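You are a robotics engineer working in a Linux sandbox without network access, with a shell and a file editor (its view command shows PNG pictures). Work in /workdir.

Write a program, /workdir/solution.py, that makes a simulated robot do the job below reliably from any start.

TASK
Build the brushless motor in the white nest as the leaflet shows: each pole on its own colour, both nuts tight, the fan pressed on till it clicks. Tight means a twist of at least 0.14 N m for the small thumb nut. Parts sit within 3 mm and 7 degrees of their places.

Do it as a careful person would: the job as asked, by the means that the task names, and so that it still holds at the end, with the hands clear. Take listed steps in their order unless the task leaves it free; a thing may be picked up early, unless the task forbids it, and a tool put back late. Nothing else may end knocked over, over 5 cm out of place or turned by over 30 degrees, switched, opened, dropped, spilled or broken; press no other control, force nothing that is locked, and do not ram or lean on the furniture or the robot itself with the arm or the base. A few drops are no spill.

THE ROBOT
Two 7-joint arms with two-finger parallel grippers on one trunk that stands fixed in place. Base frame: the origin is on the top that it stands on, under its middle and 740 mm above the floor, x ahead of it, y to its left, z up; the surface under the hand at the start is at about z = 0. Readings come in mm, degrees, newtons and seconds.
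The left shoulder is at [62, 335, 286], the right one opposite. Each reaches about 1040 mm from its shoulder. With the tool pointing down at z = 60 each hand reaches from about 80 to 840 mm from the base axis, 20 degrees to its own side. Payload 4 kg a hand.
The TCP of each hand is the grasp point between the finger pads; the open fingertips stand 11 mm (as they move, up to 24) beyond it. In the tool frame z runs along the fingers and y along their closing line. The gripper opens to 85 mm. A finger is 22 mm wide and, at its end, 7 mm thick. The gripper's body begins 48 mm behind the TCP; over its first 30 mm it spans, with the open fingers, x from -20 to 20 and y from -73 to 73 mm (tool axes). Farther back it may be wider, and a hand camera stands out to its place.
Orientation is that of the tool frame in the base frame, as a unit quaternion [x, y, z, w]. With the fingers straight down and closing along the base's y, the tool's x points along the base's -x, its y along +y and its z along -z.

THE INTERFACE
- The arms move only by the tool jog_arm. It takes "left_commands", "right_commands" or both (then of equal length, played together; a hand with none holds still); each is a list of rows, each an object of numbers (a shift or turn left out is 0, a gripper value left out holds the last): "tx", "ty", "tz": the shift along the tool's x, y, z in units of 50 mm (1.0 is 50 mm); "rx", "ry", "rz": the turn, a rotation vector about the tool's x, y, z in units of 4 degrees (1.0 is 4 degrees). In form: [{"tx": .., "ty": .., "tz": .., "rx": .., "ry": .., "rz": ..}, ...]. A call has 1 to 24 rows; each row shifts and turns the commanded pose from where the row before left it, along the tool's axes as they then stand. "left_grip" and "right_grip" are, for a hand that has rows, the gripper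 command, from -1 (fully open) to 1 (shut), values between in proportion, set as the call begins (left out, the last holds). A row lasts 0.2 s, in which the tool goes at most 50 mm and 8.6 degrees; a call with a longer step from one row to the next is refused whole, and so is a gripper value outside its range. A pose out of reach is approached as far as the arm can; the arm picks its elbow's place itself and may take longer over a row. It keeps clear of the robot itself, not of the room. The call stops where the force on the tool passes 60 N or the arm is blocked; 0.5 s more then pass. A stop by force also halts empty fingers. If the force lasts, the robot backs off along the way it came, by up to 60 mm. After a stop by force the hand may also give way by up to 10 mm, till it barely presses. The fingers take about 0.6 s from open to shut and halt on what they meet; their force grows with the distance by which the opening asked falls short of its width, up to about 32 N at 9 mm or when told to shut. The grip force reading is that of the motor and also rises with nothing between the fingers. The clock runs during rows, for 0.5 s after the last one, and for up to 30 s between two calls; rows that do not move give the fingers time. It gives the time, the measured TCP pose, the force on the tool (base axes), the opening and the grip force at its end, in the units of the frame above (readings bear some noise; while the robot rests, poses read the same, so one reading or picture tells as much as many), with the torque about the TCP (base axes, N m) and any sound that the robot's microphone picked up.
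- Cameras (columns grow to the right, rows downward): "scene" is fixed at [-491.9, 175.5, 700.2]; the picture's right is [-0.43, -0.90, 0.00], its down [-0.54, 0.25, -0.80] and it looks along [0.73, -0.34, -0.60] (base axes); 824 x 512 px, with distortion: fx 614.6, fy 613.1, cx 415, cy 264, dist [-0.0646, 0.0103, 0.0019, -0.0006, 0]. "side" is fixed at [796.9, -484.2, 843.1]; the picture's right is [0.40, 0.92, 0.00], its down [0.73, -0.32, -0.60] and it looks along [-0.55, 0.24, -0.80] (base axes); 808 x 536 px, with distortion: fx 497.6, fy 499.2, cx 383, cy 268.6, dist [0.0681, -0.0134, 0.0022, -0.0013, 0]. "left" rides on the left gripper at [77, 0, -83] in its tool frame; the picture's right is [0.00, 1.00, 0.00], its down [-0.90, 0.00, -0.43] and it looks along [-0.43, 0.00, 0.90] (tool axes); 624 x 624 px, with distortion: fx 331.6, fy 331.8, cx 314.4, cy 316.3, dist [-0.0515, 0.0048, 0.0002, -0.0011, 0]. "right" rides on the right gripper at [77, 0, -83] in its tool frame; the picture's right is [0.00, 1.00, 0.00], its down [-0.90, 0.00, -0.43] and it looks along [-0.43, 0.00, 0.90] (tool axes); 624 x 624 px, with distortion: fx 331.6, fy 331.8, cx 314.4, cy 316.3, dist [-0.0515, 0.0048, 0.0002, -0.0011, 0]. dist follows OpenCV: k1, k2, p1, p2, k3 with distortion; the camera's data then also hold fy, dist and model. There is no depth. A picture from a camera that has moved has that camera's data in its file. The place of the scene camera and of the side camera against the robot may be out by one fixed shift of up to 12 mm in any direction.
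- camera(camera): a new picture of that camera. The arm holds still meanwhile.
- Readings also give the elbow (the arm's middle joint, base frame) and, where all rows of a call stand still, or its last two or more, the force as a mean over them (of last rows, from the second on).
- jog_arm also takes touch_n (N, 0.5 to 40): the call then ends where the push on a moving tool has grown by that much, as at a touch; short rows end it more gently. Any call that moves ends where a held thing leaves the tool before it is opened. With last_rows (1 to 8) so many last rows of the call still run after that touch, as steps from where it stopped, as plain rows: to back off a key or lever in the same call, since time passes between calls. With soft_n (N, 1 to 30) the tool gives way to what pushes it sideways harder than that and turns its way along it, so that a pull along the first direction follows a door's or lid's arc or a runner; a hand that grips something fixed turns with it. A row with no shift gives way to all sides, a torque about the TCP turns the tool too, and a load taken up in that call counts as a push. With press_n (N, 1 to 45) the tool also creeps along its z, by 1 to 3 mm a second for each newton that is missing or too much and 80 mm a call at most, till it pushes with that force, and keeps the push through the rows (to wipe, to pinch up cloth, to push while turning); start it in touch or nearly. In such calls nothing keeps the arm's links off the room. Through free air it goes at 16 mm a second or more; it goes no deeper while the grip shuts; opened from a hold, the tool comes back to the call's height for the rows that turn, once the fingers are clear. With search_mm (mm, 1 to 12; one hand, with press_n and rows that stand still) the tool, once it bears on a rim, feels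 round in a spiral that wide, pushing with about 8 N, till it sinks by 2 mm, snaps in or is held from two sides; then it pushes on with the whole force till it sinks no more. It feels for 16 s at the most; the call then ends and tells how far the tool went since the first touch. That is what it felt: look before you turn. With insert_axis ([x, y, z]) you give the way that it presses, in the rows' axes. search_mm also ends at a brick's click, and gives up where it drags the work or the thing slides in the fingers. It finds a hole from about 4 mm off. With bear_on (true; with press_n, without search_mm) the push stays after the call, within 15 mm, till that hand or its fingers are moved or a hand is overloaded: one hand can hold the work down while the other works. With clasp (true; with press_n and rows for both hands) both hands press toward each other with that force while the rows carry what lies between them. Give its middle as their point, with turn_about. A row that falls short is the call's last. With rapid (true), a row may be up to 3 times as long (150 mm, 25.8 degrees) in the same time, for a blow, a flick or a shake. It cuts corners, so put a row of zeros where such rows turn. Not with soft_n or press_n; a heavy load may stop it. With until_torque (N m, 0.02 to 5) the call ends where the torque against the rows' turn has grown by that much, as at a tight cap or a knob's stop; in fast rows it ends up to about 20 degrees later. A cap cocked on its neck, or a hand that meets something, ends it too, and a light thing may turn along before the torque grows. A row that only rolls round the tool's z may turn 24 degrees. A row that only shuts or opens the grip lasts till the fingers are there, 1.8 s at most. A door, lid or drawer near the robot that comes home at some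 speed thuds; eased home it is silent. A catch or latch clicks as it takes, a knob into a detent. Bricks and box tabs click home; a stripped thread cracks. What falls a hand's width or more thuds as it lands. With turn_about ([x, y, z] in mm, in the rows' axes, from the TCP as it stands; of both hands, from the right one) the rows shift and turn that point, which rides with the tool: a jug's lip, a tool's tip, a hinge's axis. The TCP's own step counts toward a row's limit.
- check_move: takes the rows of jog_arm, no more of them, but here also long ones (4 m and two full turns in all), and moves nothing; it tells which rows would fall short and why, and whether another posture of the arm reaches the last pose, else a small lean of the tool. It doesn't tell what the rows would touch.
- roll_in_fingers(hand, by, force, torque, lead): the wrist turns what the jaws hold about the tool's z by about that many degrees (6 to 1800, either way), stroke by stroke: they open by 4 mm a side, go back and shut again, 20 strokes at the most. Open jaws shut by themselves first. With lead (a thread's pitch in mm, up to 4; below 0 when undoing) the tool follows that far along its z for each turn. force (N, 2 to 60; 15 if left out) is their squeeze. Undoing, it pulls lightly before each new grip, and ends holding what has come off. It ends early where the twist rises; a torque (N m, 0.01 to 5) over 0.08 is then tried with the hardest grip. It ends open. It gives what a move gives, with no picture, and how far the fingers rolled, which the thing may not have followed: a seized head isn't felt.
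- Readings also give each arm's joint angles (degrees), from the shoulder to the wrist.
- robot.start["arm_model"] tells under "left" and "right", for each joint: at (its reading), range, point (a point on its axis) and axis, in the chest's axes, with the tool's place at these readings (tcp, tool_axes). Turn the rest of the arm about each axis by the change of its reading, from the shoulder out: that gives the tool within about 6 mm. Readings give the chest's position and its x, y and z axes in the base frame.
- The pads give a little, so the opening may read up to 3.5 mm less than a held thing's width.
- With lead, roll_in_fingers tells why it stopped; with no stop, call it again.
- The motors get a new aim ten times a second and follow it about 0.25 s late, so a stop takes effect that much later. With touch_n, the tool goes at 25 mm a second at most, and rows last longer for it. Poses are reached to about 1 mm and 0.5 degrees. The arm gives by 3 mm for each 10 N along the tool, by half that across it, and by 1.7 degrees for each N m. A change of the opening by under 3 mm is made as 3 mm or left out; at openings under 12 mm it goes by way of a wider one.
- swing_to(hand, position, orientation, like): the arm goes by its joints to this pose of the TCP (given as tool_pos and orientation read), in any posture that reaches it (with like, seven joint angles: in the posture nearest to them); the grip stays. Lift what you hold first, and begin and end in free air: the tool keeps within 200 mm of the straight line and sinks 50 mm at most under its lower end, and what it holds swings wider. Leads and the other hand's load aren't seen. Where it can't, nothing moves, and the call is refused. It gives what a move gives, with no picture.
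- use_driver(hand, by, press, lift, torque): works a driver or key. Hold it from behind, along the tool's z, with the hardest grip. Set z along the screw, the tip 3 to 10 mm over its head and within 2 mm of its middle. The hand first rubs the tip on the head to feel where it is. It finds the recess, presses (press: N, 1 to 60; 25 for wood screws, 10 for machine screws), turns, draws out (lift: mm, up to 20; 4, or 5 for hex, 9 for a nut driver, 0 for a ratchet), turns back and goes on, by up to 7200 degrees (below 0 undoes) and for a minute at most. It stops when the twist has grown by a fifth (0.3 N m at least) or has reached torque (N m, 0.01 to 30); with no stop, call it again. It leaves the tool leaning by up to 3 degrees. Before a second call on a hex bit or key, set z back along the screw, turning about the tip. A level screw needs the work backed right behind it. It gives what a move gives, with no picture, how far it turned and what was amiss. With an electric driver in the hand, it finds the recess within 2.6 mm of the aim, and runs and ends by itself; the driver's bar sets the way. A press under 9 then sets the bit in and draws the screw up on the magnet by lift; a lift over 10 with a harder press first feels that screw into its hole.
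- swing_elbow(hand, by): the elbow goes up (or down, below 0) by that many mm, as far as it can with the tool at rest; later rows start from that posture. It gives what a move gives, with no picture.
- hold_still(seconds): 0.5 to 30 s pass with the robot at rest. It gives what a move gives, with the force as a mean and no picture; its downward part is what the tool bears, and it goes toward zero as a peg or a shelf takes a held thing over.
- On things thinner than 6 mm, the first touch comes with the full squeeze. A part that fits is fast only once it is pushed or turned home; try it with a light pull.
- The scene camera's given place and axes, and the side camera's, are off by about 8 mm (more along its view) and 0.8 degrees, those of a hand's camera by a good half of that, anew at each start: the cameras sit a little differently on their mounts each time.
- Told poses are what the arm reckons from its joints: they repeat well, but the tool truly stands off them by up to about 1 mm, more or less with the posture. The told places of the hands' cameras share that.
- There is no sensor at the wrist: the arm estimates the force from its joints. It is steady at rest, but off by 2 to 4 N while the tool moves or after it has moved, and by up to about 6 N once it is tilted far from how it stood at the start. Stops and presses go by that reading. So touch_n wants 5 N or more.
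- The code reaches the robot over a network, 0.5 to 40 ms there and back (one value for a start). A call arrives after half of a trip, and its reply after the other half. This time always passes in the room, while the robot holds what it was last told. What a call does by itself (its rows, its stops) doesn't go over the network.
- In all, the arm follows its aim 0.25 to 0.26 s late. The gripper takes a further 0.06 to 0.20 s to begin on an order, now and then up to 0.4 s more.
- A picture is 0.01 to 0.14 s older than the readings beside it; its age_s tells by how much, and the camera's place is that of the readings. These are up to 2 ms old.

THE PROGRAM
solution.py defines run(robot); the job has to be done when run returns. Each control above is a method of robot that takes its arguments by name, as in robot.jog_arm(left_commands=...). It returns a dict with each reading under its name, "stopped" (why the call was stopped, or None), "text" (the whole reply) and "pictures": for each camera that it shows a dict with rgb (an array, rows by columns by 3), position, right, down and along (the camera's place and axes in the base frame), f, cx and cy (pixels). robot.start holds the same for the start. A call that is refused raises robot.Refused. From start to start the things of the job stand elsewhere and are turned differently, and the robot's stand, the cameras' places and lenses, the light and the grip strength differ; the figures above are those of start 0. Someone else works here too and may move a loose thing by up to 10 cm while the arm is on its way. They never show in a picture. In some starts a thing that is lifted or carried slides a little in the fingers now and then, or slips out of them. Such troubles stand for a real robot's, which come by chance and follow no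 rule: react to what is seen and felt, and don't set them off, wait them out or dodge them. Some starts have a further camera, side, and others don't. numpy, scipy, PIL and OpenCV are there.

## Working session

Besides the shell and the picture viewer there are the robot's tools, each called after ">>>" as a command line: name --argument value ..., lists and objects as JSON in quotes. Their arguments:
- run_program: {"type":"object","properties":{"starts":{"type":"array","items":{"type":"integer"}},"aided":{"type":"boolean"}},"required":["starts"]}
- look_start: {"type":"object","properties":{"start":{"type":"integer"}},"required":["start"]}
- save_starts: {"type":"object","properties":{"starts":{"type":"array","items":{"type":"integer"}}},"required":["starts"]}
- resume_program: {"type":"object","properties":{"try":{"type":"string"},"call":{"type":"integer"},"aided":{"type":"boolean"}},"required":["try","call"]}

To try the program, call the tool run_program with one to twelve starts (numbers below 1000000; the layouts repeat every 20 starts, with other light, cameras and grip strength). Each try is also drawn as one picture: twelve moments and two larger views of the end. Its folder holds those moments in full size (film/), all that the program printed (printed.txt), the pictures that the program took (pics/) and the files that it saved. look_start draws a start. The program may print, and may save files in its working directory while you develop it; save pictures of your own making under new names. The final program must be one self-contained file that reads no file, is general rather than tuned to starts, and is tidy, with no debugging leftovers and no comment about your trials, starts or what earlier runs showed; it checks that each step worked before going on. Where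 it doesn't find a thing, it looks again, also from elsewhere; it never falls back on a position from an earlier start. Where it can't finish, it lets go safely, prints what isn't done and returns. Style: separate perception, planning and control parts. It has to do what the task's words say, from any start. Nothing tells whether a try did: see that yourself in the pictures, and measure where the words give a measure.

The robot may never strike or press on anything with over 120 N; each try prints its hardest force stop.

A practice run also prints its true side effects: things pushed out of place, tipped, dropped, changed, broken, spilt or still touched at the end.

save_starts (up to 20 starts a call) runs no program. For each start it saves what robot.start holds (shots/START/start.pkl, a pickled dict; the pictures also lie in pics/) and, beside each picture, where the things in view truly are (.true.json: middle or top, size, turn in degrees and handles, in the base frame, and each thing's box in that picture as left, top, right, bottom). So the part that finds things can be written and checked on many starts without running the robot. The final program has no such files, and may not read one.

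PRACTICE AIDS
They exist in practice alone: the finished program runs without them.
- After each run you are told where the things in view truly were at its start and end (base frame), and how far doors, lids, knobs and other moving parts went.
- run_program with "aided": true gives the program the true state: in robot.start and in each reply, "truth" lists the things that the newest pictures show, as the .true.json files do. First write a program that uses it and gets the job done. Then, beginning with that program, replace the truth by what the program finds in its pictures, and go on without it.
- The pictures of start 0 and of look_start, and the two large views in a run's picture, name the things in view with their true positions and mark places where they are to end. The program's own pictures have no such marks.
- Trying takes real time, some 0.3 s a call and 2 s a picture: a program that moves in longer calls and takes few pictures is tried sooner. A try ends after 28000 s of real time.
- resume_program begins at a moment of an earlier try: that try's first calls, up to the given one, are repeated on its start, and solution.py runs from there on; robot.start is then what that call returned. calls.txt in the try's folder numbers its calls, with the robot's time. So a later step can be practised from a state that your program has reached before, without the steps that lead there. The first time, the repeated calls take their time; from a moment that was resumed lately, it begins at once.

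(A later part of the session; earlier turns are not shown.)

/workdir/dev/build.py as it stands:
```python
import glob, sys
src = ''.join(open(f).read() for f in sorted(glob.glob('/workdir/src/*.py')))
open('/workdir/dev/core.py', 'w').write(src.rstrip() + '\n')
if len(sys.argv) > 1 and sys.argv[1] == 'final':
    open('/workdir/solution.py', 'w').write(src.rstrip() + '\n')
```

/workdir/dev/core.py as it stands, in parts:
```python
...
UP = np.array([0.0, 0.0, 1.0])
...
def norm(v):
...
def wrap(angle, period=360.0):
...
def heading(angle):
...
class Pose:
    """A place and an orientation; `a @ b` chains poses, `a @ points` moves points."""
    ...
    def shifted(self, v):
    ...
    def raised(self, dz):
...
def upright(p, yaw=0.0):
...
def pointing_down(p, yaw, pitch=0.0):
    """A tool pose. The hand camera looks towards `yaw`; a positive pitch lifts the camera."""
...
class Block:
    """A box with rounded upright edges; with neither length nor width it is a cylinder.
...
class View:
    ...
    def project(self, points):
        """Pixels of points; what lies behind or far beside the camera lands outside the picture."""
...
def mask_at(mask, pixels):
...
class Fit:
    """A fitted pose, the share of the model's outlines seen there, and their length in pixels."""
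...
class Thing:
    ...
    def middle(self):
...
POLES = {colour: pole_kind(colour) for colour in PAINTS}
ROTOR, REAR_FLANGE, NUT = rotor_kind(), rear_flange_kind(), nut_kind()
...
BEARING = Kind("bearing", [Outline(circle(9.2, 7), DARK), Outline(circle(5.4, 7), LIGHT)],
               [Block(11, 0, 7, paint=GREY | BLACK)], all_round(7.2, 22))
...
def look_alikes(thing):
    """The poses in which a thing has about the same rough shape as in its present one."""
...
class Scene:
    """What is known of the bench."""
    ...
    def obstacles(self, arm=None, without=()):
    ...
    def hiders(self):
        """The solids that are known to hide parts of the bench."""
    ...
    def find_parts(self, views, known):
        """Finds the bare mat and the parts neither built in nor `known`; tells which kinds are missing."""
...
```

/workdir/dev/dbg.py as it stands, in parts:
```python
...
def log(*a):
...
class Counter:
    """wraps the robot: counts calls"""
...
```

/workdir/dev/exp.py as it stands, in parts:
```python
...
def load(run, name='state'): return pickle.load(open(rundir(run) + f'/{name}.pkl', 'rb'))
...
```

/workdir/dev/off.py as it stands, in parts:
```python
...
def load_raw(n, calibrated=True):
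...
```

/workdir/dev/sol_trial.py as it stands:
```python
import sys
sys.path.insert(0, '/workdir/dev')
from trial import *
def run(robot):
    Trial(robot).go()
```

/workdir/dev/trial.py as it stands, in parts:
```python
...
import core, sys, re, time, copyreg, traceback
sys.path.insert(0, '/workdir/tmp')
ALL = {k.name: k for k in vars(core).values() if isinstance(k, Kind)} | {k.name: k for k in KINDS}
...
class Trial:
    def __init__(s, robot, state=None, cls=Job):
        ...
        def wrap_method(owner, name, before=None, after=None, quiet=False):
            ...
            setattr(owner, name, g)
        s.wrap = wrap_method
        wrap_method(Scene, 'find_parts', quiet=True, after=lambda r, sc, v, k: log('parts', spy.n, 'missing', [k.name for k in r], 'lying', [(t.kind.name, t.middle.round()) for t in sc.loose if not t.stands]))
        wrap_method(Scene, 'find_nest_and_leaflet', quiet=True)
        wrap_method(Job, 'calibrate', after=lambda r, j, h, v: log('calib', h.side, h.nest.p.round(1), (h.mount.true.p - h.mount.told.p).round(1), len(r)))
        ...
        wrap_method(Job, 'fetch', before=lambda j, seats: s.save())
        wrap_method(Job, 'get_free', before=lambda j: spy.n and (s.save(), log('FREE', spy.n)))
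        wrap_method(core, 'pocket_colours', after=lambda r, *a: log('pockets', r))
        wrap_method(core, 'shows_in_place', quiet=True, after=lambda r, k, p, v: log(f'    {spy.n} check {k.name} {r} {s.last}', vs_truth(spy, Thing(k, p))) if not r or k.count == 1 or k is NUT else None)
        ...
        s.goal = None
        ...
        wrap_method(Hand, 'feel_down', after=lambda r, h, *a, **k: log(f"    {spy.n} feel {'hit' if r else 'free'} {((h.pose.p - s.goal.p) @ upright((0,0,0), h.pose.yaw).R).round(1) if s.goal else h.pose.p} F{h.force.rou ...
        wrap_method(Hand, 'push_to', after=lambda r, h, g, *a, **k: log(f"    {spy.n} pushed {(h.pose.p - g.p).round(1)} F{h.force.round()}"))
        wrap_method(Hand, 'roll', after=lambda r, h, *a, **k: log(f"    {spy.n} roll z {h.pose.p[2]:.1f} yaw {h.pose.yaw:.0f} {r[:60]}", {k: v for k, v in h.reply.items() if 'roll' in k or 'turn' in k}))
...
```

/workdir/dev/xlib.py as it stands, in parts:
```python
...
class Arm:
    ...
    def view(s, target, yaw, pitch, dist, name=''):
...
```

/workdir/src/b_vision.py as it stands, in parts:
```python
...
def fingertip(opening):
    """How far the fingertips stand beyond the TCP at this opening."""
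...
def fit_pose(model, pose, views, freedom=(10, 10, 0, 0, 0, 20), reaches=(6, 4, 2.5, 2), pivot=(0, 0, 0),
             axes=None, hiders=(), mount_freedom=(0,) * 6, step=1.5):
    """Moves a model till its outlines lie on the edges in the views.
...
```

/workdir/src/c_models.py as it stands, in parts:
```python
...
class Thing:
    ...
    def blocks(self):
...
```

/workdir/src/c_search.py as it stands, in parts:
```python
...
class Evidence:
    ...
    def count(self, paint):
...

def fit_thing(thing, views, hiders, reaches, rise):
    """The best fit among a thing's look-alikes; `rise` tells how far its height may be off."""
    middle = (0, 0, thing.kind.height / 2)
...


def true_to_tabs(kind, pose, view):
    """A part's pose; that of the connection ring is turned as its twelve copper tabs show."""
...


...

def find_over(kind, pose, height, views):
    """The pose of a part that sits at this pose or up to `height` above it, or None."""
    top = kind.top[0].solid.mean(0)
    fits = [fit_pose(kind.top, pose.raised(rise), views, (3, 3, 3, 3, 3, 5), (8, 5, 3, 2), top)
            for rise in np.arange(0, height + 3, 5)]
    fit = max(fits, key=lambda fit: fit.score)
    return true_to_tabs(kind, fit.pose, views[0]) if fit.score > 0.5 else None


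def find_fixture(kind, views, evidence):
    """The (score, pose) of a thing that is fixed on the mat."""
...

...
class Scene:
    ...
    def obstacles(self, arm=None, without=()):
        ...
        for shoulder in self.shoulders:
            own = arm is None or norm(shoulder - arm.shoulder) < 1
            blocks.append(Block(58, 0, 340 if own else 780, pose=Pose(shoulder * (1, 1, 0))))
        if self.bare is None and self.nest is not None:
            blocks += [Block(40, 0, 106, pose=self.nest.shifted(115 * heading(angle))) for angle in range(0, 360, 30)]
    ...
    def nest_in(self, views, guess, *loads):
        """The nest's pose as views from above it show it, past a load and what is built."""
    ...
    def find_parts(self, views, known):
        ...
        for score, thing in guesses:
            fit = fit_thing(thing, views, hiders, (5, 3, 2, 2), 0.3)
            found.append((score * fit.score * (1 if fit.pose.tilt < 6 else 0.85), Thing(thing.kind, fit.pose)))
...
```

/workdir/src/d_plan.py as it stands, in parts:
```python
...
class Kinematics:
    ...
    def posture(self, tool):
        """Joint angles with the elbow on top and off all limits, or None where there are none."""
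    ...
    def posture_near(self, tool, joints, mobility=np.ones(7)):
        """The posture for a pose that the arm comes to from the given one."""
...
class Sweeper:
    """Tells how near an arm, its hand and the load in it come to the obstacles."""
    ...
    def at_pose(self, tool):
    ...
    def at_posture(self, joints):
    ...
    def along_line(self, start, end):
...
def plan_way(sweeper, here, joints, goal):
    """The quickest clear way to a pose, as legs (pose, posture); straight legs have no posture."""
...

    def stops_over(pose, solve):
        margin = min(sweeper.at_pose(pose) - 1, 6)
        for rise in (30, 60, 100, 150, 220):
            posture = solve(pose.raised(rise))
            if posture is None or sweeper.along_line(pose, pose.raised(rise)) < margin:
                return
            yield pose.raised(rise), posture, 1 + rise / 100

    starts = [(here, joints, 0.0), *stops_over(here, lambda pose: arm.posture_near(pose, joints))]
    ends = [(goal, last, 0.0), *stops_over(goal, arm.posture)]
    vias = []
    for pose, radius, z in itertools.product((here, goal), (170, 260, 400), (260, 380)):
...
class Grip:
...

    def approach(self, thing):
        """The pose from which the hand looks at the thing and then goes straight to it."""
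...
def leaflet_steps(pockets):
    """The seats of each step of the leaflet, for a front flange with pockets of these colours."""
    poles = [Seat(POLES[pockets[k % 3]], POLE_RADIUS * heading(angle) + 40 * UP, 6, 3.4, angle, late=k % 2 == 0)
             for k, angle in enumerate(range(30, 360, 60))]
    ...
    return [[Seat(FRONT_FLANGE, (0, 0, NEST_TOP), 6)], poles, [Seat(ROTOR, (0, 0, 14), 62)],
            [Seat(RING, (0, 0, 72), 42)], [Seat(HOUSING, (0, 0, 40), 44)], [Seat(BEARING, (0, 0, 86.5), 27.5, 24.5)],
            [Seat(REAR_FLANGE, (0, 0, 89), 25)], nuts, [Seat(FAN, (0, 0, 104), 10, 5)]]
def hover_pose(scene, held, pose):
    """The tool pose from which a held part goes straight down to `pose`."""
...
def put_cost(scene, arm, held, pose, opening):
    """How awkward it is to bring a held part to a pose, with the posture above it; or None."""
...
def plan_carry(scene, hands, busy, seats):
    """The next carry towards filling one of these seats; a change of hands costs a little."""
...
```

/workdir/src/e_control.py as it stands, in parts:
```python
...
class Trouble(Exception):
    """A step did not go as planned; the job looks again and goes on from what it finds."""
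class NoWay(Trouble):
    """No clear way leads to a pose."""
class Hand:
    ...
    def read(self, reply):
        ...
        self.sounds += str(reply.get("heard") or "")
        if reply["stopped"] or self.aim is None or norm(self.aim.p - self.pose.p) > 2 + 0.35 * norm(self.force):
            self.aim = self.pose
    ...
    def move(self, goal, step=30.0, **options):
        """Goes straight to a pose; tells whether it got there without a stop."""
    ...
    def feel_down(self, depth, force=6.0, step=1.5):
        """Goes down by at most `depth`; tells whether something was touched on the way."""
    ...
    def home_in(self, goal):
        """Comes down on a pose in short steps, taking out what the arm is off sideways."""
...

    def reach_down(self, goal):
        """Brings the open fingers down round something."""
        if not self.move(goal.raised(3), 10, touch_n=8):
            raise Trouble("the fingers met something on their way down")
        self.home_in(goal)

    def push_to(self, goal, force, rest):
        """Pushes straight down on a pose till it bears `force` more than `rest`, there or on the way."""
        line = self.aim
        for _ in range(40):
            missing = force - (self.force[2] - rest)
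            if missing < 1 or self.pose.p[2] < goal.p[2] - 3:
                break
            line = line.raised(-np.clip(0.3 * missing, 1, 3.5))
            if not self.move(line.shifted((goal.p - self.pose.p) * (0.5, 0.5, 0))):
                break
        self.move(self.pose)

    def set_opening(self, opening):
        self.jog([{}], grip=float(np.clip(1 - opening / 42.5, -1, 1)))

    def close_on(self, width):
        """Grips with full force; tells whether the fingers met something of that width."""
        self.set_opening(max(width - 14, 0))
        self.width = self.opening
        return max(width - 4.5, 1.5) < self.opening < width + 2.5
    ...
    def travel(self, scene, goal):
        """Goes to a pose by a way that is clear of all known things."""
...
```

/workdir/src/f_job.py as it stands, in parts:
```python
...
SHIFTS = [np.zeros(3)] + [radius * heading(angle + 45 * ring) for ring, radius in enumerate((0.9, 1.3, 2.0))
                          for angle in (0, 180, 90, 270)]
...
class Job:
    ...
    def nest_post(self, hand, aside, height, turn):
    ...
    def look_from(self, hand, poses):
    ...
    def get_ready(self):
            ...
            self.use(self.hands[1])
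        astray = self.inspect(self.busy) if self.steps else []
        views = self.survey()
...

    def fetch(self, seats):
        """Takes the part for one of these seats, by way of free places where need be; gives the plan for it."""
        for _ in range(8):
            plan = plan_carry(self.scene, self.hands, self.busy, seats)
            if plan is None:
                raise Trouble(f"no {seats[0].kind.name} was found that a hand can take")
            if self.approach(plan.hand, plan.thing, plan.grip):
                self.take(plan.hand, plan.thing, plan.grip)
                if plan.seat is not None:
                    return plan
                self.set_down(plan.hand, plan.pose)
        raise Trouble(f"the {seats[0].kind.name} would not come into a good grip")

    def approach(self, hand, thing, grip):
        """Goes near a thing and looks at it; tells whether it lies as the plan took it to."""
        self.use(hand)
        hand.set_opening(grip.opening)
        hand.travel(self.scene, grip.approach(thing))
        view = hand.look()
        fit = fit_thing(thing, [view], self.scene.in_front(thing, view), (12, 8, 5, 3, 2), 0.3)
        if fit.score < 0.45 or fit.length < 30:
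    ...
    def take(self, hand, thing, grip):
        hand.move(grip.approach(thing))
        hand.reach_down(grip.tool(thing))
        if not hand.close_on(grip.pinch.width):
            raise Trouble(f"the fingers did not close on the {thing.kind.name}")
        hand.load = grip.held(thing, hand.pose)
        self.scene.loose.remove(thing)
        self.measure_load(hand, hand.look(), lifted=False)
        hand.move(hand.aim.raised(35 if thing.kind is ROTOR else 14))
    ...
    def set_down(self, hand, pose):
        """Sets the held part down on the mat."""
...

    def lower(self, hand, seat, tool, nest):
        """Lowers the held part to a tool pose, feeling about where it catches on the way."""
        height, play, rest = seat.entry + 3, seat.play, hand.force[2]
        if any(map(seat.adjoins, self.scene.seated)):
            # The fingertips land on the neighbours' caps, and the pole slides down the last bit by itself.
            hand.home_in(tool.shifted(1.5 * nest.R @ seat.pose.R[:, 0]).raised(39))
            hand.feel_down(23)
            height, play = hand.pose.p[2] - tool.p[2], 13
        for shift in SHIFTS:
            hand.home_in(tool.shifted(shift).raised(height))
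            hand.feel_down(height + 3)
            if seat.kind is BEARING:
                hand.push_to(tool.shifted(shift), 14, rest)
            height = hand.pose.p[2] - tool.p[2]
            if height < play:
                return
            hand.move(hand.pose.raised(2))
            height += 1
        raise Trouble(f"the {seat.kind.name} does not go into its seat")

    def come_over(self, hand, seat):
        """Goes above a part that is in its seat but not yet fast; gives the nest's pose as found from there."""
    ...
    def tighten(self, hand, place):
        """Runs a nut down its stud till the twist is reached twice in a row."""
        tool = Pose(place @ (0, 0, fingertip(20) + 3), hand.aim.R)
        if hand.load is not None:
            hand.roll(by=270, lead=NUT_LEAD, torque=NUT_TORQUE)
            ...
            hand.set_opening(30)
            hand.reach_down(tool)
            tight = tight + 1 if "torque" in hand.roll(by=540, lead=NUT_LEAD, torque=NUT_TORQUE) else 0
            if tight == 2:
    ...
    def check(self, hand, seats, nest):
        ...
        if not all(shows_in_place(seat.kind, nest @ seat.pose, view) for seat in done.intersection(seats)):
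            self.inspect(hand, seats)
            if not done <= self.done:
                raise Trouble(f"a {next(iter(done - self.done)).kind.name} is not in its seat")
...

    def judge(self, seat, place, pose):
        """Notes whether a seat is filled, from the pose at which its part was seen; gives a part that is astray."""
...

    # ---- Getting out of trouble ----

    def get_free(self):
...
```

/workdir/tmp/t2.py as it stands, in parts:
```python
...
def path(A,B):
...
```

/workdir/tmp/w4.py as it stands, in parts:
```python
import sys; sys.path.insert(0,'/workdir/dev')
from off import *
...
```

```bash
cd /workdir; cat > tmp/w5.py <<'E'
import sys; sys.path.insert(0,'/workdir/dev')
from trial import *
for n in (354,356):
    j=pickle.load(open(f'/workdir/runs/032_start102/st/{n}.pkl','rb'))['job']; h=j.busy; sc=j.scene
    print(n,h.side,h.pose.p,h.pose.yaw,h.joints,'canon',h.arm.posture(h.pose),'refused',len(h.arm.refused))
    sw=Sweeper(h.arm,sc.obstacles(h.arm),h.opening,h.load.points)
    print(' gap pose',sw.at_pose(h.pose),'posture',sw.at_posture(h.joints))
    for r in (30,60,100,150,220):
        P=h.pose.raised(r); q=h.arm.posture_near(P,h.joints); print('  ',r,q,round(sw.along_line(h.pose,P),1), None if q is None else round(sw.at_posture(q),1))
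    print(h.arm.refused)
    if n==354:
        for yaw in range(0,360,30):
            pose=upright((90,-180,0),yaw); e=put_cost(sc,h.arm,h.load,pose,19)
            if e: 
                G=hover_pose(sc,h.load,pose); print(yaw,round(e[0],1),e[1],round(sw.at_pose(G),1),round(sw.at_posture(e[1]),1),plan_way(sw,h.pose,h.joints,G) is not None)
E
python3 tmp/w5.py
```

```text
354 left [ 149.5 -328.7   45. ] 60.677137075085454 [ 59.4  60.7  -4.7  98.3  71.4 -47.  -21.4] canon [ 62.48  60.38   0.    98.51  70.1  -50.29 -22.87] refused 2
 gap pose 4.9967441311142125 posture 5.012174742881157
   30 [ 59.32  56.79  -4.9   99.5   73.35 -45.97 -24.75] 5.0 5.1
   60 [ 59.17  53.09  -5.14  99.83  76.34 -45.01 -29.33] 5.0 5.0
   100 [ 58.98  48.26  -5.44  99.94  80.71 -43.91 -35.89] 5.0 5.2
   150 [ 58.75  42.65  -5.79  99.04  87.09 -43.13 -45.26] 5.0 5.0
   220 [ 58.5   35.65  -6.13  95.99  97.15 -43.43 -59.87] 5.0 5.1
[array([ 78.6 ,  74.77,   0.  ,  14.99,  -7.62,  96.73, -49.72]), array([ 56.64,  57.36,   0.  , 129.53,  60.32, -63.21,   6.91])]
270 0.0 [ 58.34  68.93   0.    69.89 -47.48  85.67 145.91] 43.4 15.0 False
300 6.3 [ 53.04  59.53   0.   102.28 -73.2   63.79 159.81] 23.6 15.0 False
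330 120.0 [ 56.64  57.36   0.   129.53  60.32 -63.21   6.91] 40.1 15.0 False
356 left [ 149.8 -328.7  194.9] 60.64833113340919 [ 59.7  42.6  -4.1  99.1  86.5 -44.3 -45.2] canon [ 62.42  42.42   0.    99.16  85.28 -46.67 -45.55] refused 3
 gap pose 5.326488792971347 posture 5.96064854381855
   30 [ 60.06  39.43  -3.65  98.02  90.47 -44.45 -51.29] 5.3 5.3
   60 [ 60.34  36.48  -3.21  96.61  94.54 -44.9  -57.46] 5.3 5.3
   100 [ 60.7   32.91  -2.64  94.15 100.06 -45.96 -65.8 ] 5.3 5.4
   150 [ 61.42  29.14  -1.56  90.06 106.53 -48.25 -76.05] 5.3 5.3
   220 [ 62.6   25.22   0.32  82.61 114.37 -52.94 -89.43] 5.3 5.7
[array([ 78.6 ,  74.77,   0.  ,  14.99,  -7.62,  96.73, -49.72]), array([ 56.64,  57.36,   0.  , 129.53,  60.32, -63.21,   6.91]), array([ 58.34,  68.93,   0.  ,  69.89, -47.48,  85.67, 145.91])]
```

```bash
cd /workdir; cat > tmp/ed.py <<'E'
def sub(path, old, new):
    path='/workdir/src/'+path; s=open(path).read(); assert s.count(old)==1,(path,old[:70],s.count(old))
    open(path,'w').write(s.replace(old,new))
def between(path, a, b, new):
    path='/workdir/src/'+path; s=open(path).read(); i=s.index(a); j=s.index(b,i) if b else len(s)
    open(path,'w').write(s[:i]+new+s[j:])
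E
python3 - <<'E'
import sys; sys.path.insert(0,'/workdir/tmp')
from ed import *
sub('c_search.py','''            own = arm is None or norm(shoulder - arm.shoulder) < 1
            blocks.append(Block(58, 0, 340 if own else 780, pose=Pose(shoulder * (1, 1, 0))))
''','''            blocks.append(Block(58, 0, 340, pose=Pose(shoulder * (1, 1, 0))))
            if arm is not None and norm(shoulder - arm.shoulder) > 1:
                blocks.append(Block(74, 150, 780, pose=Pose(shoulder * (1, 1, 0))))
''')
between('c_search.py','def find_over','def find_fixture','''def find_over(kind, pose, height, views):
    """The pose of a part that sits at this pose, a little beside it or up to `height` above it; or None."""
    starts = [pose.raised(rise) for rise in np.arange(0, height + 3, 5)]
    starts += [start @ Pose(5 * heading(angle)) for start in starts[:2] for angle in range(0, 360, 90)]
    fits = [fit_pose(kind.top, start, views, (3, 3, 3, 3, 3, 5), (8, 5, 3, 2), kind.top[0].solid.mean(0)) for start in starts]
    fit = max(fits, key=lambda fit: fit.score)
    return true_to_tabs(kind, fit.pose, views[0]) if fit.score > 0.5 else None


''')
between('d_plan.py','    def stops_over','    starts = [','''    def stops_over(pose, solve):
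        margin = min(sweeper.at_pose(pose) - 1, 6)
        for away in (UP, -pose.R[:, 2])[:1 + (pose.tilt < 165)]:
            for length in (30, 60, 100, 150, 220):
                stop = pose.shifted(length * away)
                posture = solve(stop)
                if posture is None or sweeper.along_line(pose, stop) < margin:
                    break
                yield stop, posture, 1 + length / 100

''')
sub('d_plan.py','40 * UP, 6, 3.4, angle','40 * UP, 36, 3.4, angle')
sub('d_plan.py','27.5, 24.5)','27.5, 25.2)')
sub('e_control.py',' > 2 + 0.35 * norm(self.force):',' > 2:')
between('e_control.py','    def reach_down','    def set_opening','''    def reach_down(self, goal):
        """Brings the open fingers down round something."""
        if not self.move(goal.raised(3), 10, touch_n=8):
            raise Trouble("the fingers met something on their way down")
        self.home_in(goal)
        if norm(self.pose.p - goal.p) > 2.5:
            self.arm.refused.append(self.joints)
            raise NoWay("the arm fell short")

    def push_to(self, goal, force, rest):
        """Pushes straight down on a pose till it bears `force` more than `rest`; tells how far it sank."""
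        line, start = self.aim, self.pose
        for _ in range(40):
            missing = force - (self.force[2] - rest)
            if missing < 1 or self.pose.p[2] < goal.p[2] - 3:
                break
            line = line.raised(-np.clip(0.3 * missing, 1, 3.5))
            aim = line.shifted((goal.p - self.pose.p) * (0.5, 0.5, 0))
            if not self.move(aim):
                break
            self.aim = aim          # the arm gives under the load, but its aim stays
        self.move(self.pose)
        return start.p[2] - self.pose.p[2]

''')
between('f_job.py','    def fetch','    def approach','''    def fetch(self, seats):
        """Takes the part for one of these seats, by way of free places where need be; gives the plan for it."""
        for _ in range(10):
            plan = plan_carry(self.scene, self.hands, self.busy, seats)
            if plan is None:
                raise Trouble(f"no {seats[0].kind.name} was found that a hand can take")
            try:
                if not self.approach(plan.hand, plan.thing, plan.grip):
                    continue
                self.take(plan.hand, plan.thing, plan.grip)
            except NoWay:
                continue
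            if plan.seat is not None:
                return plan
            self.set_down(plan.hand, plan.pose)
        raise Trouble(f"the {seats[0].kind.name} would not come into a good grip")

''')
sub('f_job.py','''        hand.move(grip.approach(thing))
        hand.reach_down(grip.tool(thing))
''','''        hand.move(grip.approach(thing))
        try:
            hand.reach_down(grip.tool(thing))
        except NoWay:
            hand.move(grip.approach(thing))
            raise
''')
between('f_job.py','    def lower','    def come_over','''    def lower(self, hand, seat, tool, nest):
        """Lowers the held part to a tool pose, feeling about where it catches on the way."""
        height, play, rest = seat.entry + 3, seat.play, hand.force[2]
        if any(map(seat.adjoins, self.scene.seated)):
            # The gap is wider further out. The fingertips land on the neighbours, and the pole slides on by itself.
            hand.home_in(tool.shifted(3 * nest.R @ seat.pose.R[:, 0]).raised(height))
            hand.feel_down(height - 17)
            height, play = hand.pose.p[2] - tool.p[2], 13
        for shift in SHIFTS:
            hand.home_in(tool.shifted(shift).raised(height))
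            hand.feel_down(height + 3)
            started = seat.kind is BEARING and hand.push_to(tool.shifted(shift), 14, rest) > 1
            height = hand.pose.p[2] - tool.p[2]
            if started or height < play:
                return
            hand.move(hand.pose.raised(2))
            height += 1
        raise Trouble(f"the {seat.kind.name} does not go into its seat")

''')
sub('f_job.py','''        tool = Pose(place @ (0, 0, fingertip(20) + 3), hand.aim.R)
        if hand.load''','''        if hand.load''')
sub('f_job.py','''            hand.reach_down(tool)
            tight =''','''            hand.reach_down(pointing_down(place @ (0, 0, fingertip(20) + 3), hand.pose.yaw))
            tight =''')
sub('f_job.py','astray = self.inspect(self.busy) if self.steps else []','astray = self.examine(self.busy) if self.steps else []')
between('f_job.py','''            self.inspect(hand, seats)
            if not done''','    def judge','''            self.examine(hand, seats)
            if not done <= self.done:
                raise Trouble(f"a {next(iter(done - self.done)).kind.name} is not in its seat")

    def examine(self, hand, seats=None):
        """Inspects the step in hand and sets leaning poles upright; gives the parts that are astray even so."""
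        seats = seats or next((seats for seats in self.steps if not self.done.issuperset(seats)), self.steps[-1])
        nest, astray = self.inspect(hand, seats)
        leaning = [seat for seat, thing in astray.items() if thing.kind in POLES.values() and thing.bottom < 50]
        for seat in leaning:
            self.straighten(hand, seat, nest)
        return list((self.inspect(hand, seats)[1] if leaning else astray).values())

    def inspect(self, hand, seats):
        """Looks at the motor from three sides, at one step and at what shows below it.

        Gives the nest's pose, and for each seat on which a part sits askew that part.
        """
        scene = self.scene
        top = max(seat.pose.p[2] + seat.entry + seat.kind.height for seat in [*scene.seated, *seats])
        views = self.look_from(hand, [self.nest_post(hand, 0, top + 32, turn) for turn in (0, -75, 75)])
        if len(views) < 2:
            raise Trouble("the motor could not be looked at")
        nest, astray = scene.nest_in(views, hand.nest), {}
        for seats in self.steps[self.steps.index(seats)::-1]:
            found = {seat: find_over(seat.kind, nest @ seat.pose, seat.entry, views) for seat in seats}
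            for seat, pose in found.items():
                if thing := self.judge(seat, nest @ seat.pose, pose):
                    astray[seat] = thing
            if any(found.values()) and seats[0].kind is not ROTOR:
                break
        return nest, astray

''')
sub('f_job.py','''    # ---- Getting out of trouble ----
''','''    def straighten(self, hand, seat, nest):
        """Closes the fingers across the circle of the poles, as far as its width, to push one back into it."""
        tool = nest @ pointing_down((0, 0, 68 + fingertip(52)), seat.pose.yaw + 90)
        turn = wrap(tool.yaw - self.nest_post(hand, 0, 0, 0).yaw, 180)
        tool = Pose(tool.p, self.nest_post(hand, 0, 0, turn).R)
        hand.set_opening(72)
        hand.travel(self.scene, tool.raised(50))
        hand.reach_down(tool)
        hand.set_opening(51.5)
        hand.set_opening(66)
        hand.move(tool.raised(50), 15)

    # ---- Getting out of trouble ----
''')
E
python3 dev/build.py; cat tmp/u13.py
```

```text
import sys,time,collections; sys.path.insert(0,'/workdir/dev')
from off import *
class H:
    def __init__(s,arm): s.arm=arm; s.joints=arm.posture(pointing_down(arm.shoulder+400*heading(-40*arm.sign),180-40*arm.sign).at_height(300))
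for n in map(int,sys.argv[1:]):
  V,ts,d,arms=load_raw(n); S=[v for v in V if v.tag=='survey']
  sc=Scene(ts.shoulders); sc.nest,sc.leaflet=ts.nest,ts.leaflet
  miss=sc.find_parts(S); hands=[H(a) for a in arms]; busy=hands[0]; out=f'{n} {[k.name for k in miss] or ""}'; T=0
  for k in miss: sc.loose+=[t for t in ts.loose if t.kind is k and not any(t.overlaps(o) for o in sc.loose)]
  for step in STEPS:
    step=list(step)
    while step:
      t0=time.time(); p=plan_carry(sc,hands,busy,step); dt=time.time()-t0; T+=dt
      if p is None: out+=f' | NONE {step[0].kind.name} {dt:.0f}s'; break
      busy=p.hand; seat=p.thing; p.final=p.seat
      if not p.final or p.cost>30: out+=f' | {seat.kind.name} {p.hand.arm.sign} {p.thing.middle[:2].astype(int)}->{p.pose.p[:2].astype(int)} t{p.pose.tilt:.0f} pitch{p.grip.pitch} w{p.grip.pinch.width}/{p.grip.opening:.0f} c{p.cost:.0f} {dt:.0f}s'
      if p.final: sc.loose.remove(p.thing); sc.built.append(Thing(seat.kind,p.pose)); step.remove(p.seat)
      p.thing.pose=p.pose
  print(out,f'[{T:.0f}s]',flush=True)
```

```bash
cd /workdir; sed -i 's/for step in STEPS:/for step in leaflet_steps(list(PAINTS)):/; s/sc.find_parts(S)/sc.find_parts(S,[])/; s/p=plan_carry(sc,hands,busy,step)/p=plan_carry(sc,hands,busy,[q for q in step if not q.late] or step)/; s/sc.built.append(Thing(seat.kind,p.pose))/sc.seated[p.seat]=Thing(seat.kind,p.pose)/; s/p.thing.pose=p.pose/p.thing.pose=landing(seat.kind,p.pose)/' tmp/u13.py; grep -n "built\|loose" tmp/t5.py | head -3; (OMP_NUM_THREADS=1 python3 tmp/u13.py $(seq 60 69) > tmp/o1.txt 2>&1 &  OMP_NUM_THREADS=1 python3 tmp/u13.py $(seq 70 79) > tmp/o2.txt 2>&1; wait); cat tmp/o1.txt tmp/o2.txt | cut -c1-520
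```

```text
13:        h=k.points[:,2].max(); sc.loose.append(Thing(k,Pose(np.array(t['centre'])-R@[0,0,h/2],R) if t['tilt']>20 else upright([*t['centre'][:2],t['foot_top_z'][0]],t['yaw'])))
21:    for th in sc.loose:
Still running in the background as job /tmp/bash_jobs.1000/52523abf1d55 (pid 7303).
```

```bash
cd /workdir; cat tmp/o1.txt tmp/o2.txt | cut -c1-520
```

```text
60  | red pole -1 [ 681 -253]->[ 601 -494] t65 pitch70 w24/40 c40 2s | yellow pole -1 [ 427 -233]->[178 -45] t65 pitch70 w24/40 c43 2s | housing -1 [ 74 207]->[230 100] t0 pitch-10 w56/72 c18 32s | fan 1 [  73 -130]->[174 -55] t65 pitch70 w44/60 c32 12s [81s]
61  [31s]
62  | red pole 1 [ 142 -344]->[  70 -160] t0 pitch50 w12/28 c56 2s | blue pole 1 [ 460 -113]->[390 240] t180 pitch0 w12/28 c61 19s | blue pole 1 [390 240]->[406 240] t65 pitch70 w12/28 c46 1s [47s]
63  | red pole 1 [ 232 -249]->[155 -88] t65 pitch70 w24/40 c35 3s | red pole 1 [ 256 -160]->[ 130 -140] t0 pitch-20 w24/31 c42 1s | thumb nut 1 [ 150 -316]->[ 150 -180] t0 pitch-20 w20/36 c22 7s [36s]
64  | red pole 1 [ 243 -134]->[ 130 -160] t0 pitch-20 w24/40 c21 2s | yellow pole 1 [415 -16]->[144  11] t65 pitch70 w12/28 c67 1s | fan -1 [132 234]->[ 85 124] t65 pitch70 w44/60 c31 6s [57s]
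65  | front flange 1 [196 489]->[450 460] t0 pitch-10 w9.5/26 c42 5s | red pole -1 [43 73]->[-10 160] t0 pitch-10 w24/40 c15 4s [36s]
66  [27s]
67  | front flange 1 [270 153]->[470 420] t0 pitch0 w9.5/26 c28 26s | red pole -1 [ 265 -378]->[ 370 -400] t0 pitch-20 w24/40 c21 2s | fan -1 [173 310]->[130 180] t0 pitch-10 w44/60 c15 12s [64s]
68  | yellow pole 1 [ 115 -232]->[  50 -160] t0 pitch-30 w24/40 c27 3s [40s]
69 ['thumb nut'] | front flange 1 [315 349]->[470 440] t0 pitch0 w9.5/26 c28 10s | thumb nut 1 [ 164 -271]->[ 130 -120] t0 pitch-10 w20/36 c19 26s [63s]
70  | blue pole 1 [ 185 -362]->[ 170 -220] t0 pitch-10 w24/40 c20 3s | yellow pole 1 [231 -97]->[ 170 -120] t180 pitch0 w24/40 c52 44s | yellow pole -1 [ 170 -120]->[233 160] t65 pitch70 w12/28 c45 2s | blue pole -1 [145   2]->[150 -40] t180 pitch0 w24/40 c58 26s | blue pole -1 [150 -40]->[164 -48] t65 pitch70 w12/28 c48 2s [100s]
71 ['housing'] | red pole -1 [257 -32]->[127 136] t90 pitch0 w24/40 c34 14s | red pole -1 [110 140]->[110 140] t0 pitch-20 w24/40 c18 1s | housing -1 [171 333]->[ 90 140] t0 pitch-10 w56/72 c17 17s [59s]
72  | yellow pole 1 [  66 -226]->[ 150 -120] t0 pitch-20 w12/28 c16 14s | blue pole 1 [ 345 -122]->[ 150 -120] t0 pitch0 w24/40 c20 10s | red pole 1 [ 462 -318]->[ 166 -120] t65 pitch70 w24/40 c37 1s [58s]
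73  | red pole 1 [296 -52]->[ 350 -100] t0 pitch-20 w24/40 c27 3s | blue pole 1 [  33 -155]->[  10 -140] t180 pitch0 w12/28 c44 16s | blue pole 1 [  10 -140]->[  24 -131] t65 pitch70 w24/40 c35 1s | red pole 1 [  23 -260]->[  10 -160] t180 pitch-20 w12/28 c66 5s | red pole 1 [  10 -160]->[  24 -148] t65 pitch70 w12/28 c35 1s | fan -1 [-21 267]->[-43 161] t65 pitch70 w44/60 c32 6s [55s]
74  | yellow pole 1 [ 246 -110]->[ 130 -140] t0 pitch-30 w24/40 c31 1s | connection ring 1 [186  92]->[467 -64] t65 pitch70 w48/64 c48 8s [55s]
75  | front flange 1 [94 55]->[250   0] t0 pitch0 w56/72 c33 0s | yellow pole 1 [ 225 -188]->[  90 -160] t180 pitch0 w24/40 c43 30s | yellow pole 1 [  90 -160]->[ 104 -151] t65 pitch70 w24/40 c33 1s | yellow pole 1 [223 141]->[ 110 -100] t180 pitch-20 w24/40 c61 18s | yellow pole -1 [ 110 -100]->[144 -48] t65 pitch70 w12/28 c46 1s | fan 1 [281 419]->[350 260] t0 pitch-20 w44/60 c19 15s [95s]
76  | red pole 1 [ 116 -230]->[ 190 -160] t0 pitch-10 w24/40 c18 5s | blue pole 1 [  22 -218]->[ 210 -140] t0 pitch40 w12/28 c29 4s | red pole -1 [-87  38]->[-13 140] t65 pitch70 w12/28 c38 1s | rear flange -1 [-129 -242]->[-30 160] t0 pitch-20 w56/72 c27 4s [43s]
77  | yellow pole -1 [285  16]->[ 75 108] t90 pitch-10 w36/43 c65 17s | yellow pole -1 [ 90 120]->[ 90 120] t0 pitch-20 w24/40 c24 2s [43s]
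78  | yellow pole 1 [235 -78]->[270 100] t0 pitch0 w24/40 c23 20s | red pole 1 [ 266 -119]->[270 100] t0 pitch0 w24/40 c21 15s | blue pole 1 [364 -62]->[270 100] t0 pitch0 w12/28 c30 8s | bearing 1 [ 278 -385]->[ 110 -140] t0 pitch10 w22/38 c18 9s | rear flange 1 [ 167 -246]->[  70 -140] t0 pitch0 w56/72 c18 3s [84s]
79  | fan 1 [242 407]->[350 300] t0 pitch-20 w44/60 c19 18s [41s]
```

```bash
cd /workdir; cat tmp/u10.py; cat > tmp/w6.py <<'E'
import sys,time,collections; sys.path.insert(0,'/workdir/dev')
from off import *
import core
n=int(sys.argv[1])
V,ts,d,arms=load_raw(n); S=[v for v in V if v.tag=='survey']
print(collections.Counter(v.tag for v in V),[round(v.tool.p[2]) for v in S])
sc=Scene(ts.shoulders); sc.nest,sc.leaflet=ts.nest,ts.leaflet
ft=core.fit_pose
miss=sc.find_parts(S,[])
for t in sc.loose:
    if not t.stands:
        print(t.kind.name,t.middle.round(),round(t.pose.tilt))
        vs=[v for v in S if mask_at(v.clear,v.project(t.points)).any()]
        for p in look_alikes(t):
            f=fit_pose(t.kind.model,p,vs,(6,6,.3,0,0,15),(5,3,2,2),(0,0,t.kind.height/2),hiders=sc.hiders()); print('    ',round(p.tilt),round(f.score,2),f.length,round(f.score**2.5*f.length))
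E
python3 tmp/w6.py 60
```

```text
import sys,time,collections; sys.path.insert(0,'/workdir/dev')
from off import *
for n in range(60,80):
  V,ts,d,arms=load_raw(n); S=[v for v in V if v.tag=='survey']; t0=time.time()
  sc=Scene(ts.shoulders); sc.nest,sc.leaflet=ts.nest,ts.leaflet
  miss=sc.find_parts(S); out=''
  for th in sc.loose:
    m=min((t for t in ts.loose if t.kind is th.kind),key=lambda t:norm(t.middle-th.middle)); e=th.middle-m.middle
    dy=wrap(th.pose.yaw-m.pose.yaw,th.kind.period) if th.stands and th.kind.period>30 else 0
    if norm(e)>2.5 or abs(dy)>5 or th.stands!=m.stands: out+=f' {th.kind.name}{e.round(1)}{dy:.0f}'
  print(n,f'{time.time()-t0:.1f}s',(ts.nest.inv@sc.tray).p[:2].round(),[k.name for k in miss] or '',out)
  if n in (76,): 
    cv2.imwrite('tmp/a.png',(sc.bare*200+(sc.floor(grid_places())>0)*100).clip(0,255).astype(np.uint8)[::-1,::-1])
Counter({'calib': 12, 'survey': 10}) [340, 340, 340, 340, 340, 340, 340, 340, 340, 340]
yellow pole [ 427. -233.   22.] 180
     0 0.49 348.0 59
     0 0.63 351.0 112
     180 0.45 477.0 66
     180 0.6 469.5 130
red pole [ 682. -253.   18.] 180
     0 0.42 114.0 13
     0 0.58 114.0 29
     180 0.5 168.0 30
     180 0.57 160.5 39
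fan [  73. -130.    7.] 180
     0 0.61 225.0 66
     180 0.47 526.5 81
```

```bash
cd /workdir; cat > tmp/w7.py <<'E'
import sys,time,collections; sys.path.insert(0,'/workdir/dev')
from trial import *
res=collections.defaultdict(list)
for run in ('032_start102','032_start103'):
    d=pickle.load(open(f'/workdir/runs/{run}/shots.pkl','rb'))
    G=collections.defaultdict(list)
    for f in d['fits']:
        if f['who'] in('fit_thing','<listcomp>'): G[f['n']].append(f)
    for n,F in G.items():
        up=[f['score']**2.5*f['length'] for f in F if f['pose'].tilt<10]; ot=[f['score']**2.5*f['length'] for f in F if f['pose'].tilt>10]
        if up and ot and max(up)>0: res[F[0]['name'].split()[-1]].append(round(max(ot)/max(up),2))
for k,v in res.items(): print(k,sorted(v))
E
python3 tmp/w7.py; cat tmp/v12.py
```

```text
pole [0.46, 0.49, 0.53, 0.58, 0.58, 0.59, 0.61, 0.62, 0.62, 0.63, 0.65, 0.69, 0.72]
ring [0.11, 0.14]
flange [0.36]
nut [0.07, 0.09, 0.11, 0.12, 0.15, 0.16, 0.23]
import sys; sys.path.insert(0,'/workdir/dev')
from trial import *
for run,n in (('031_start86',371),('031_start88',335)):
    j=pickle.load(open(f'/workdir/runs/{run}/st/{n}.pkl','rb'))['job']; sc=j.scene
    V=[v for v in pickle.load(open(f'/workdir/runs/{run}/shots.pkl','rb'))['shots'] if getattr(v,'tag',None)=='survey']
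    T={}
    for v in V:
        for t in v.truth: T[t['name'],tuple(t['centre'])]=t
    t0=time.time(); miss=sc.find_parts(V); print(run,'missing',[k.name for k in miss],round(time.time()-t0))
    for t in sc.loose:
        if 'pole' not in t.kind.name: print('  ',t.kind.name,t.middle.round(1),round(t.pose.tilt), round(bearing_of(t.pose.R[:,2])) if 20<t.pose.tilt<160 else '')
    pickle.dump(sc,open(f'/workdir/tmp/sc_{run}.pkl','wb'))
```

```bash
cd /workdir; python3 - <<'E'
import sys; sys.path.insert(0,'/workdir/tmp')
from ed import *
between('c_search.py','def fit_thing','def true_to_tabs','''def fit_thing(thing, views, hiders, reaches, doubt):
    """The best fit among a thing's look-alikes; an upside-down one must be better by the factor `doubt`."""
    middle = (0, 0, thing.kind.height / 2)
    views = [view for view in views if mask_at(view.clear, view.project(thing.points)).any()]
    fits = [fit_pose(thing.kind.model, pose, views, (6, 6, 0.3, 0, 0, 15), reaches, middle, hiders=hiders)
            for pose in look_alikes(thing) if views]
    return max(fits, key=lambda fit: fit.score ** 2.5 * fit.length / (doubt if fit.pose.tilt > 170 else 1),
               default=Fit(thing.pose, 0.0, 0.0))


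''')
sub('c_search.py','(5, 3, 2, 2), 0.3)','(5, 3, 2, 2), doubt=2.5)')
sub('f_job.py','(12, 8, 5, 3, 2), 0.3)','(12, 8, 5, 3, 2), doubt=1.1)')
E
python3 dev/build.py; sed -i 's/find_parts(S)/find_parts(S,[])/; s/for n in range(60,80):/for n in map(int,sys.argv[1:]):/' tmp/u10.py; sed -i 's/sc=j.scene$/sc=j.scene; sc.__dict__.pop("built"); sc.seated={}/; s/find_parts(V)/find_parts(V,[])/' tmp/v12.py
(OMP_NUM_THREADS=1 python3 tmp/u10.py $(seq 60 69) > tmp/o1.txt 2>&1 &  OMP_NUM_THREADS=1 python3 tmp/u10.py $(seq 70 79) > tmp/o2.txt 2>&1; wait); cat tmp/o1.txt tmp/o2.txt | cut -c1-300; python3 tmp/v12.py
```

```text
60 12.6s [-193.  -21.]   thumb nut[3.  0.3 0.1]0
61 14.1s [-191.  -20.]  
62 13.0s [-192.  -19.]   blue pole[-0.6 -0.5  0. ]-7
63 13.1s [-190.  -20.]  
64 15.8s [-193.  -21.]   yellow pole[ 1.4 -2.4  0.2]-0
65 11.6s [-192.  -20.]  
66 15.7s [-192.  -18.]  
67 14.2s [-191.  -19.]  
68 14.4s [-191.  -19.]  
69 12.1s [-191.  -20.] ['thumb nut'] 
70 15.1s [-192.  -18.]   front flange[-2.4 -3.1 -0.2]-1 yellow pole[-2.5 -0.9 -0.1]2 fan[-2.9 -2.5  0.1]0 rotor[-1.3 -2.3  0.1]0
71 17.1s [-190.  -20.] ['housing']  yellow pole[ 2.5 -0.9  0.3]0
72 14.5s [-190.  -19.]  
73 15.1s [-191.  -19.]   red pole[-0.4  0.5  0. ]6
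74 17.4s [-191.  -18.]   red pole[-3.5  1.3  0.2]-1 red pole[-2.2  1.1  0.2]0 blue pole[-3.8  0.3 -0. ]0 thumb nut[-2.2 -1.5 -0.1]0 connection ring[-3.1 -0.7 -0.1]0
75 15.3s [-190.  -20.]   blue pole[-3.7 -0.7 -0.1]0 yellow pole[-0.9  0.7 -0.1]10 rotor[-1.9 -2.2 -0. ]0
76 16.6s [-192.  -20.]  
77 18.0s [-192.  -19.]  
78 12.9s [-192.  -19.]  
79 18.5s [-191.  -20.]  
031_start86 missing [] 19
   front flange [107.3 -22.2  37. ] 0 
   thumb nut [ 478.4 -208.7    6.4] 0 
   rear flange [ 50.  159.5   4.9] 0 
   housing [415.7 360.8  24. ] 0 
   fan [520.9 386.3   7.6] 180 
   bearing [472.3 -89.    3.6] 0 
   connection ring [184.  209.5   5.4] 0 
   thumb nut [ 190.5 -257.3    9.7] 90 -92
   rotor [473.5  59.8  11.7] 90 -90
031_start88 missing [] 15
   front flange [268.2 629.8  15.8] 111 167
   bearing [461.8 -25.    3.3] 0 
   thumb nut [177.   23.7   6.2] 0 
   fan [232.6 146.7   7.4] 0 
   thumb nut [490.8 260.1   6.7] 0 
   rear flange [586.8 343.3   4.5] 0 
   connection ring [381.1 -24.7   6.3] 0 
   housing [409.6 518.1  27.5] 90 -16
   rotor [187.6 133.2  10.9] 90 151
```

```bash
cd /workdir; cp dev/sol_trial.py solution.py; python3 - <<'E'
p='/workdir/dev/trial.py'; s=open(p).read()
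s=s.replace("        wrap_method(core, 'pocket_colours'","        wrap_method(Job, 'straighten', before=lambda j, h, seat, n: log('STRAIGHTEN', spy.n, seat.kind.name))\n        wrap_method(core, 'pocket_colours'")
s=s.replace("""f"    {spy.n} pushed {""","""f"    {spy.n} pushed by {r:.1f} {""")
open(p,'w').write(s)
E
cat > tmp/sm.py <<'E'
"""short digest of runs"""
import sys,re,glob
for d in sorted(sum((glob.glob(f'/workdir/runs/{a}*') for a in sys.argv[1:]),[])):
    L=open(d+'/log.txt').read().splitlines(); print('==',d.split('/')[-1],L[-1]); cur=''; shown=False; feels=0
    for l in L:
        if l.startswith('---'): cur=l; shown=False; feels=0
        m=re.search(r' s(\d\.\d\d)',l); low=m and float(m.group(1))<0.55 and 'inspect' not in l
        if 'feel hit' in l: feels+=1
        odd=low or l.startswith(('PRINT','STRAIGHT','Trace','  File')) or 'Error' in l or (l.startswith('parts') and 'missing []' not in l) or 'False' in l or '-> stop' in l or (l.startswith('  !') and 'torque' not in l and 'snap' not in l) or ('feel hit' in l and feels>1+('bearing' in cur or 'fan' in cur))
        if odd:
            if not shown and l!=cur: print(cur[:110])
            shown=True; print(l[:150])
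E
```

```text
(no output)
```

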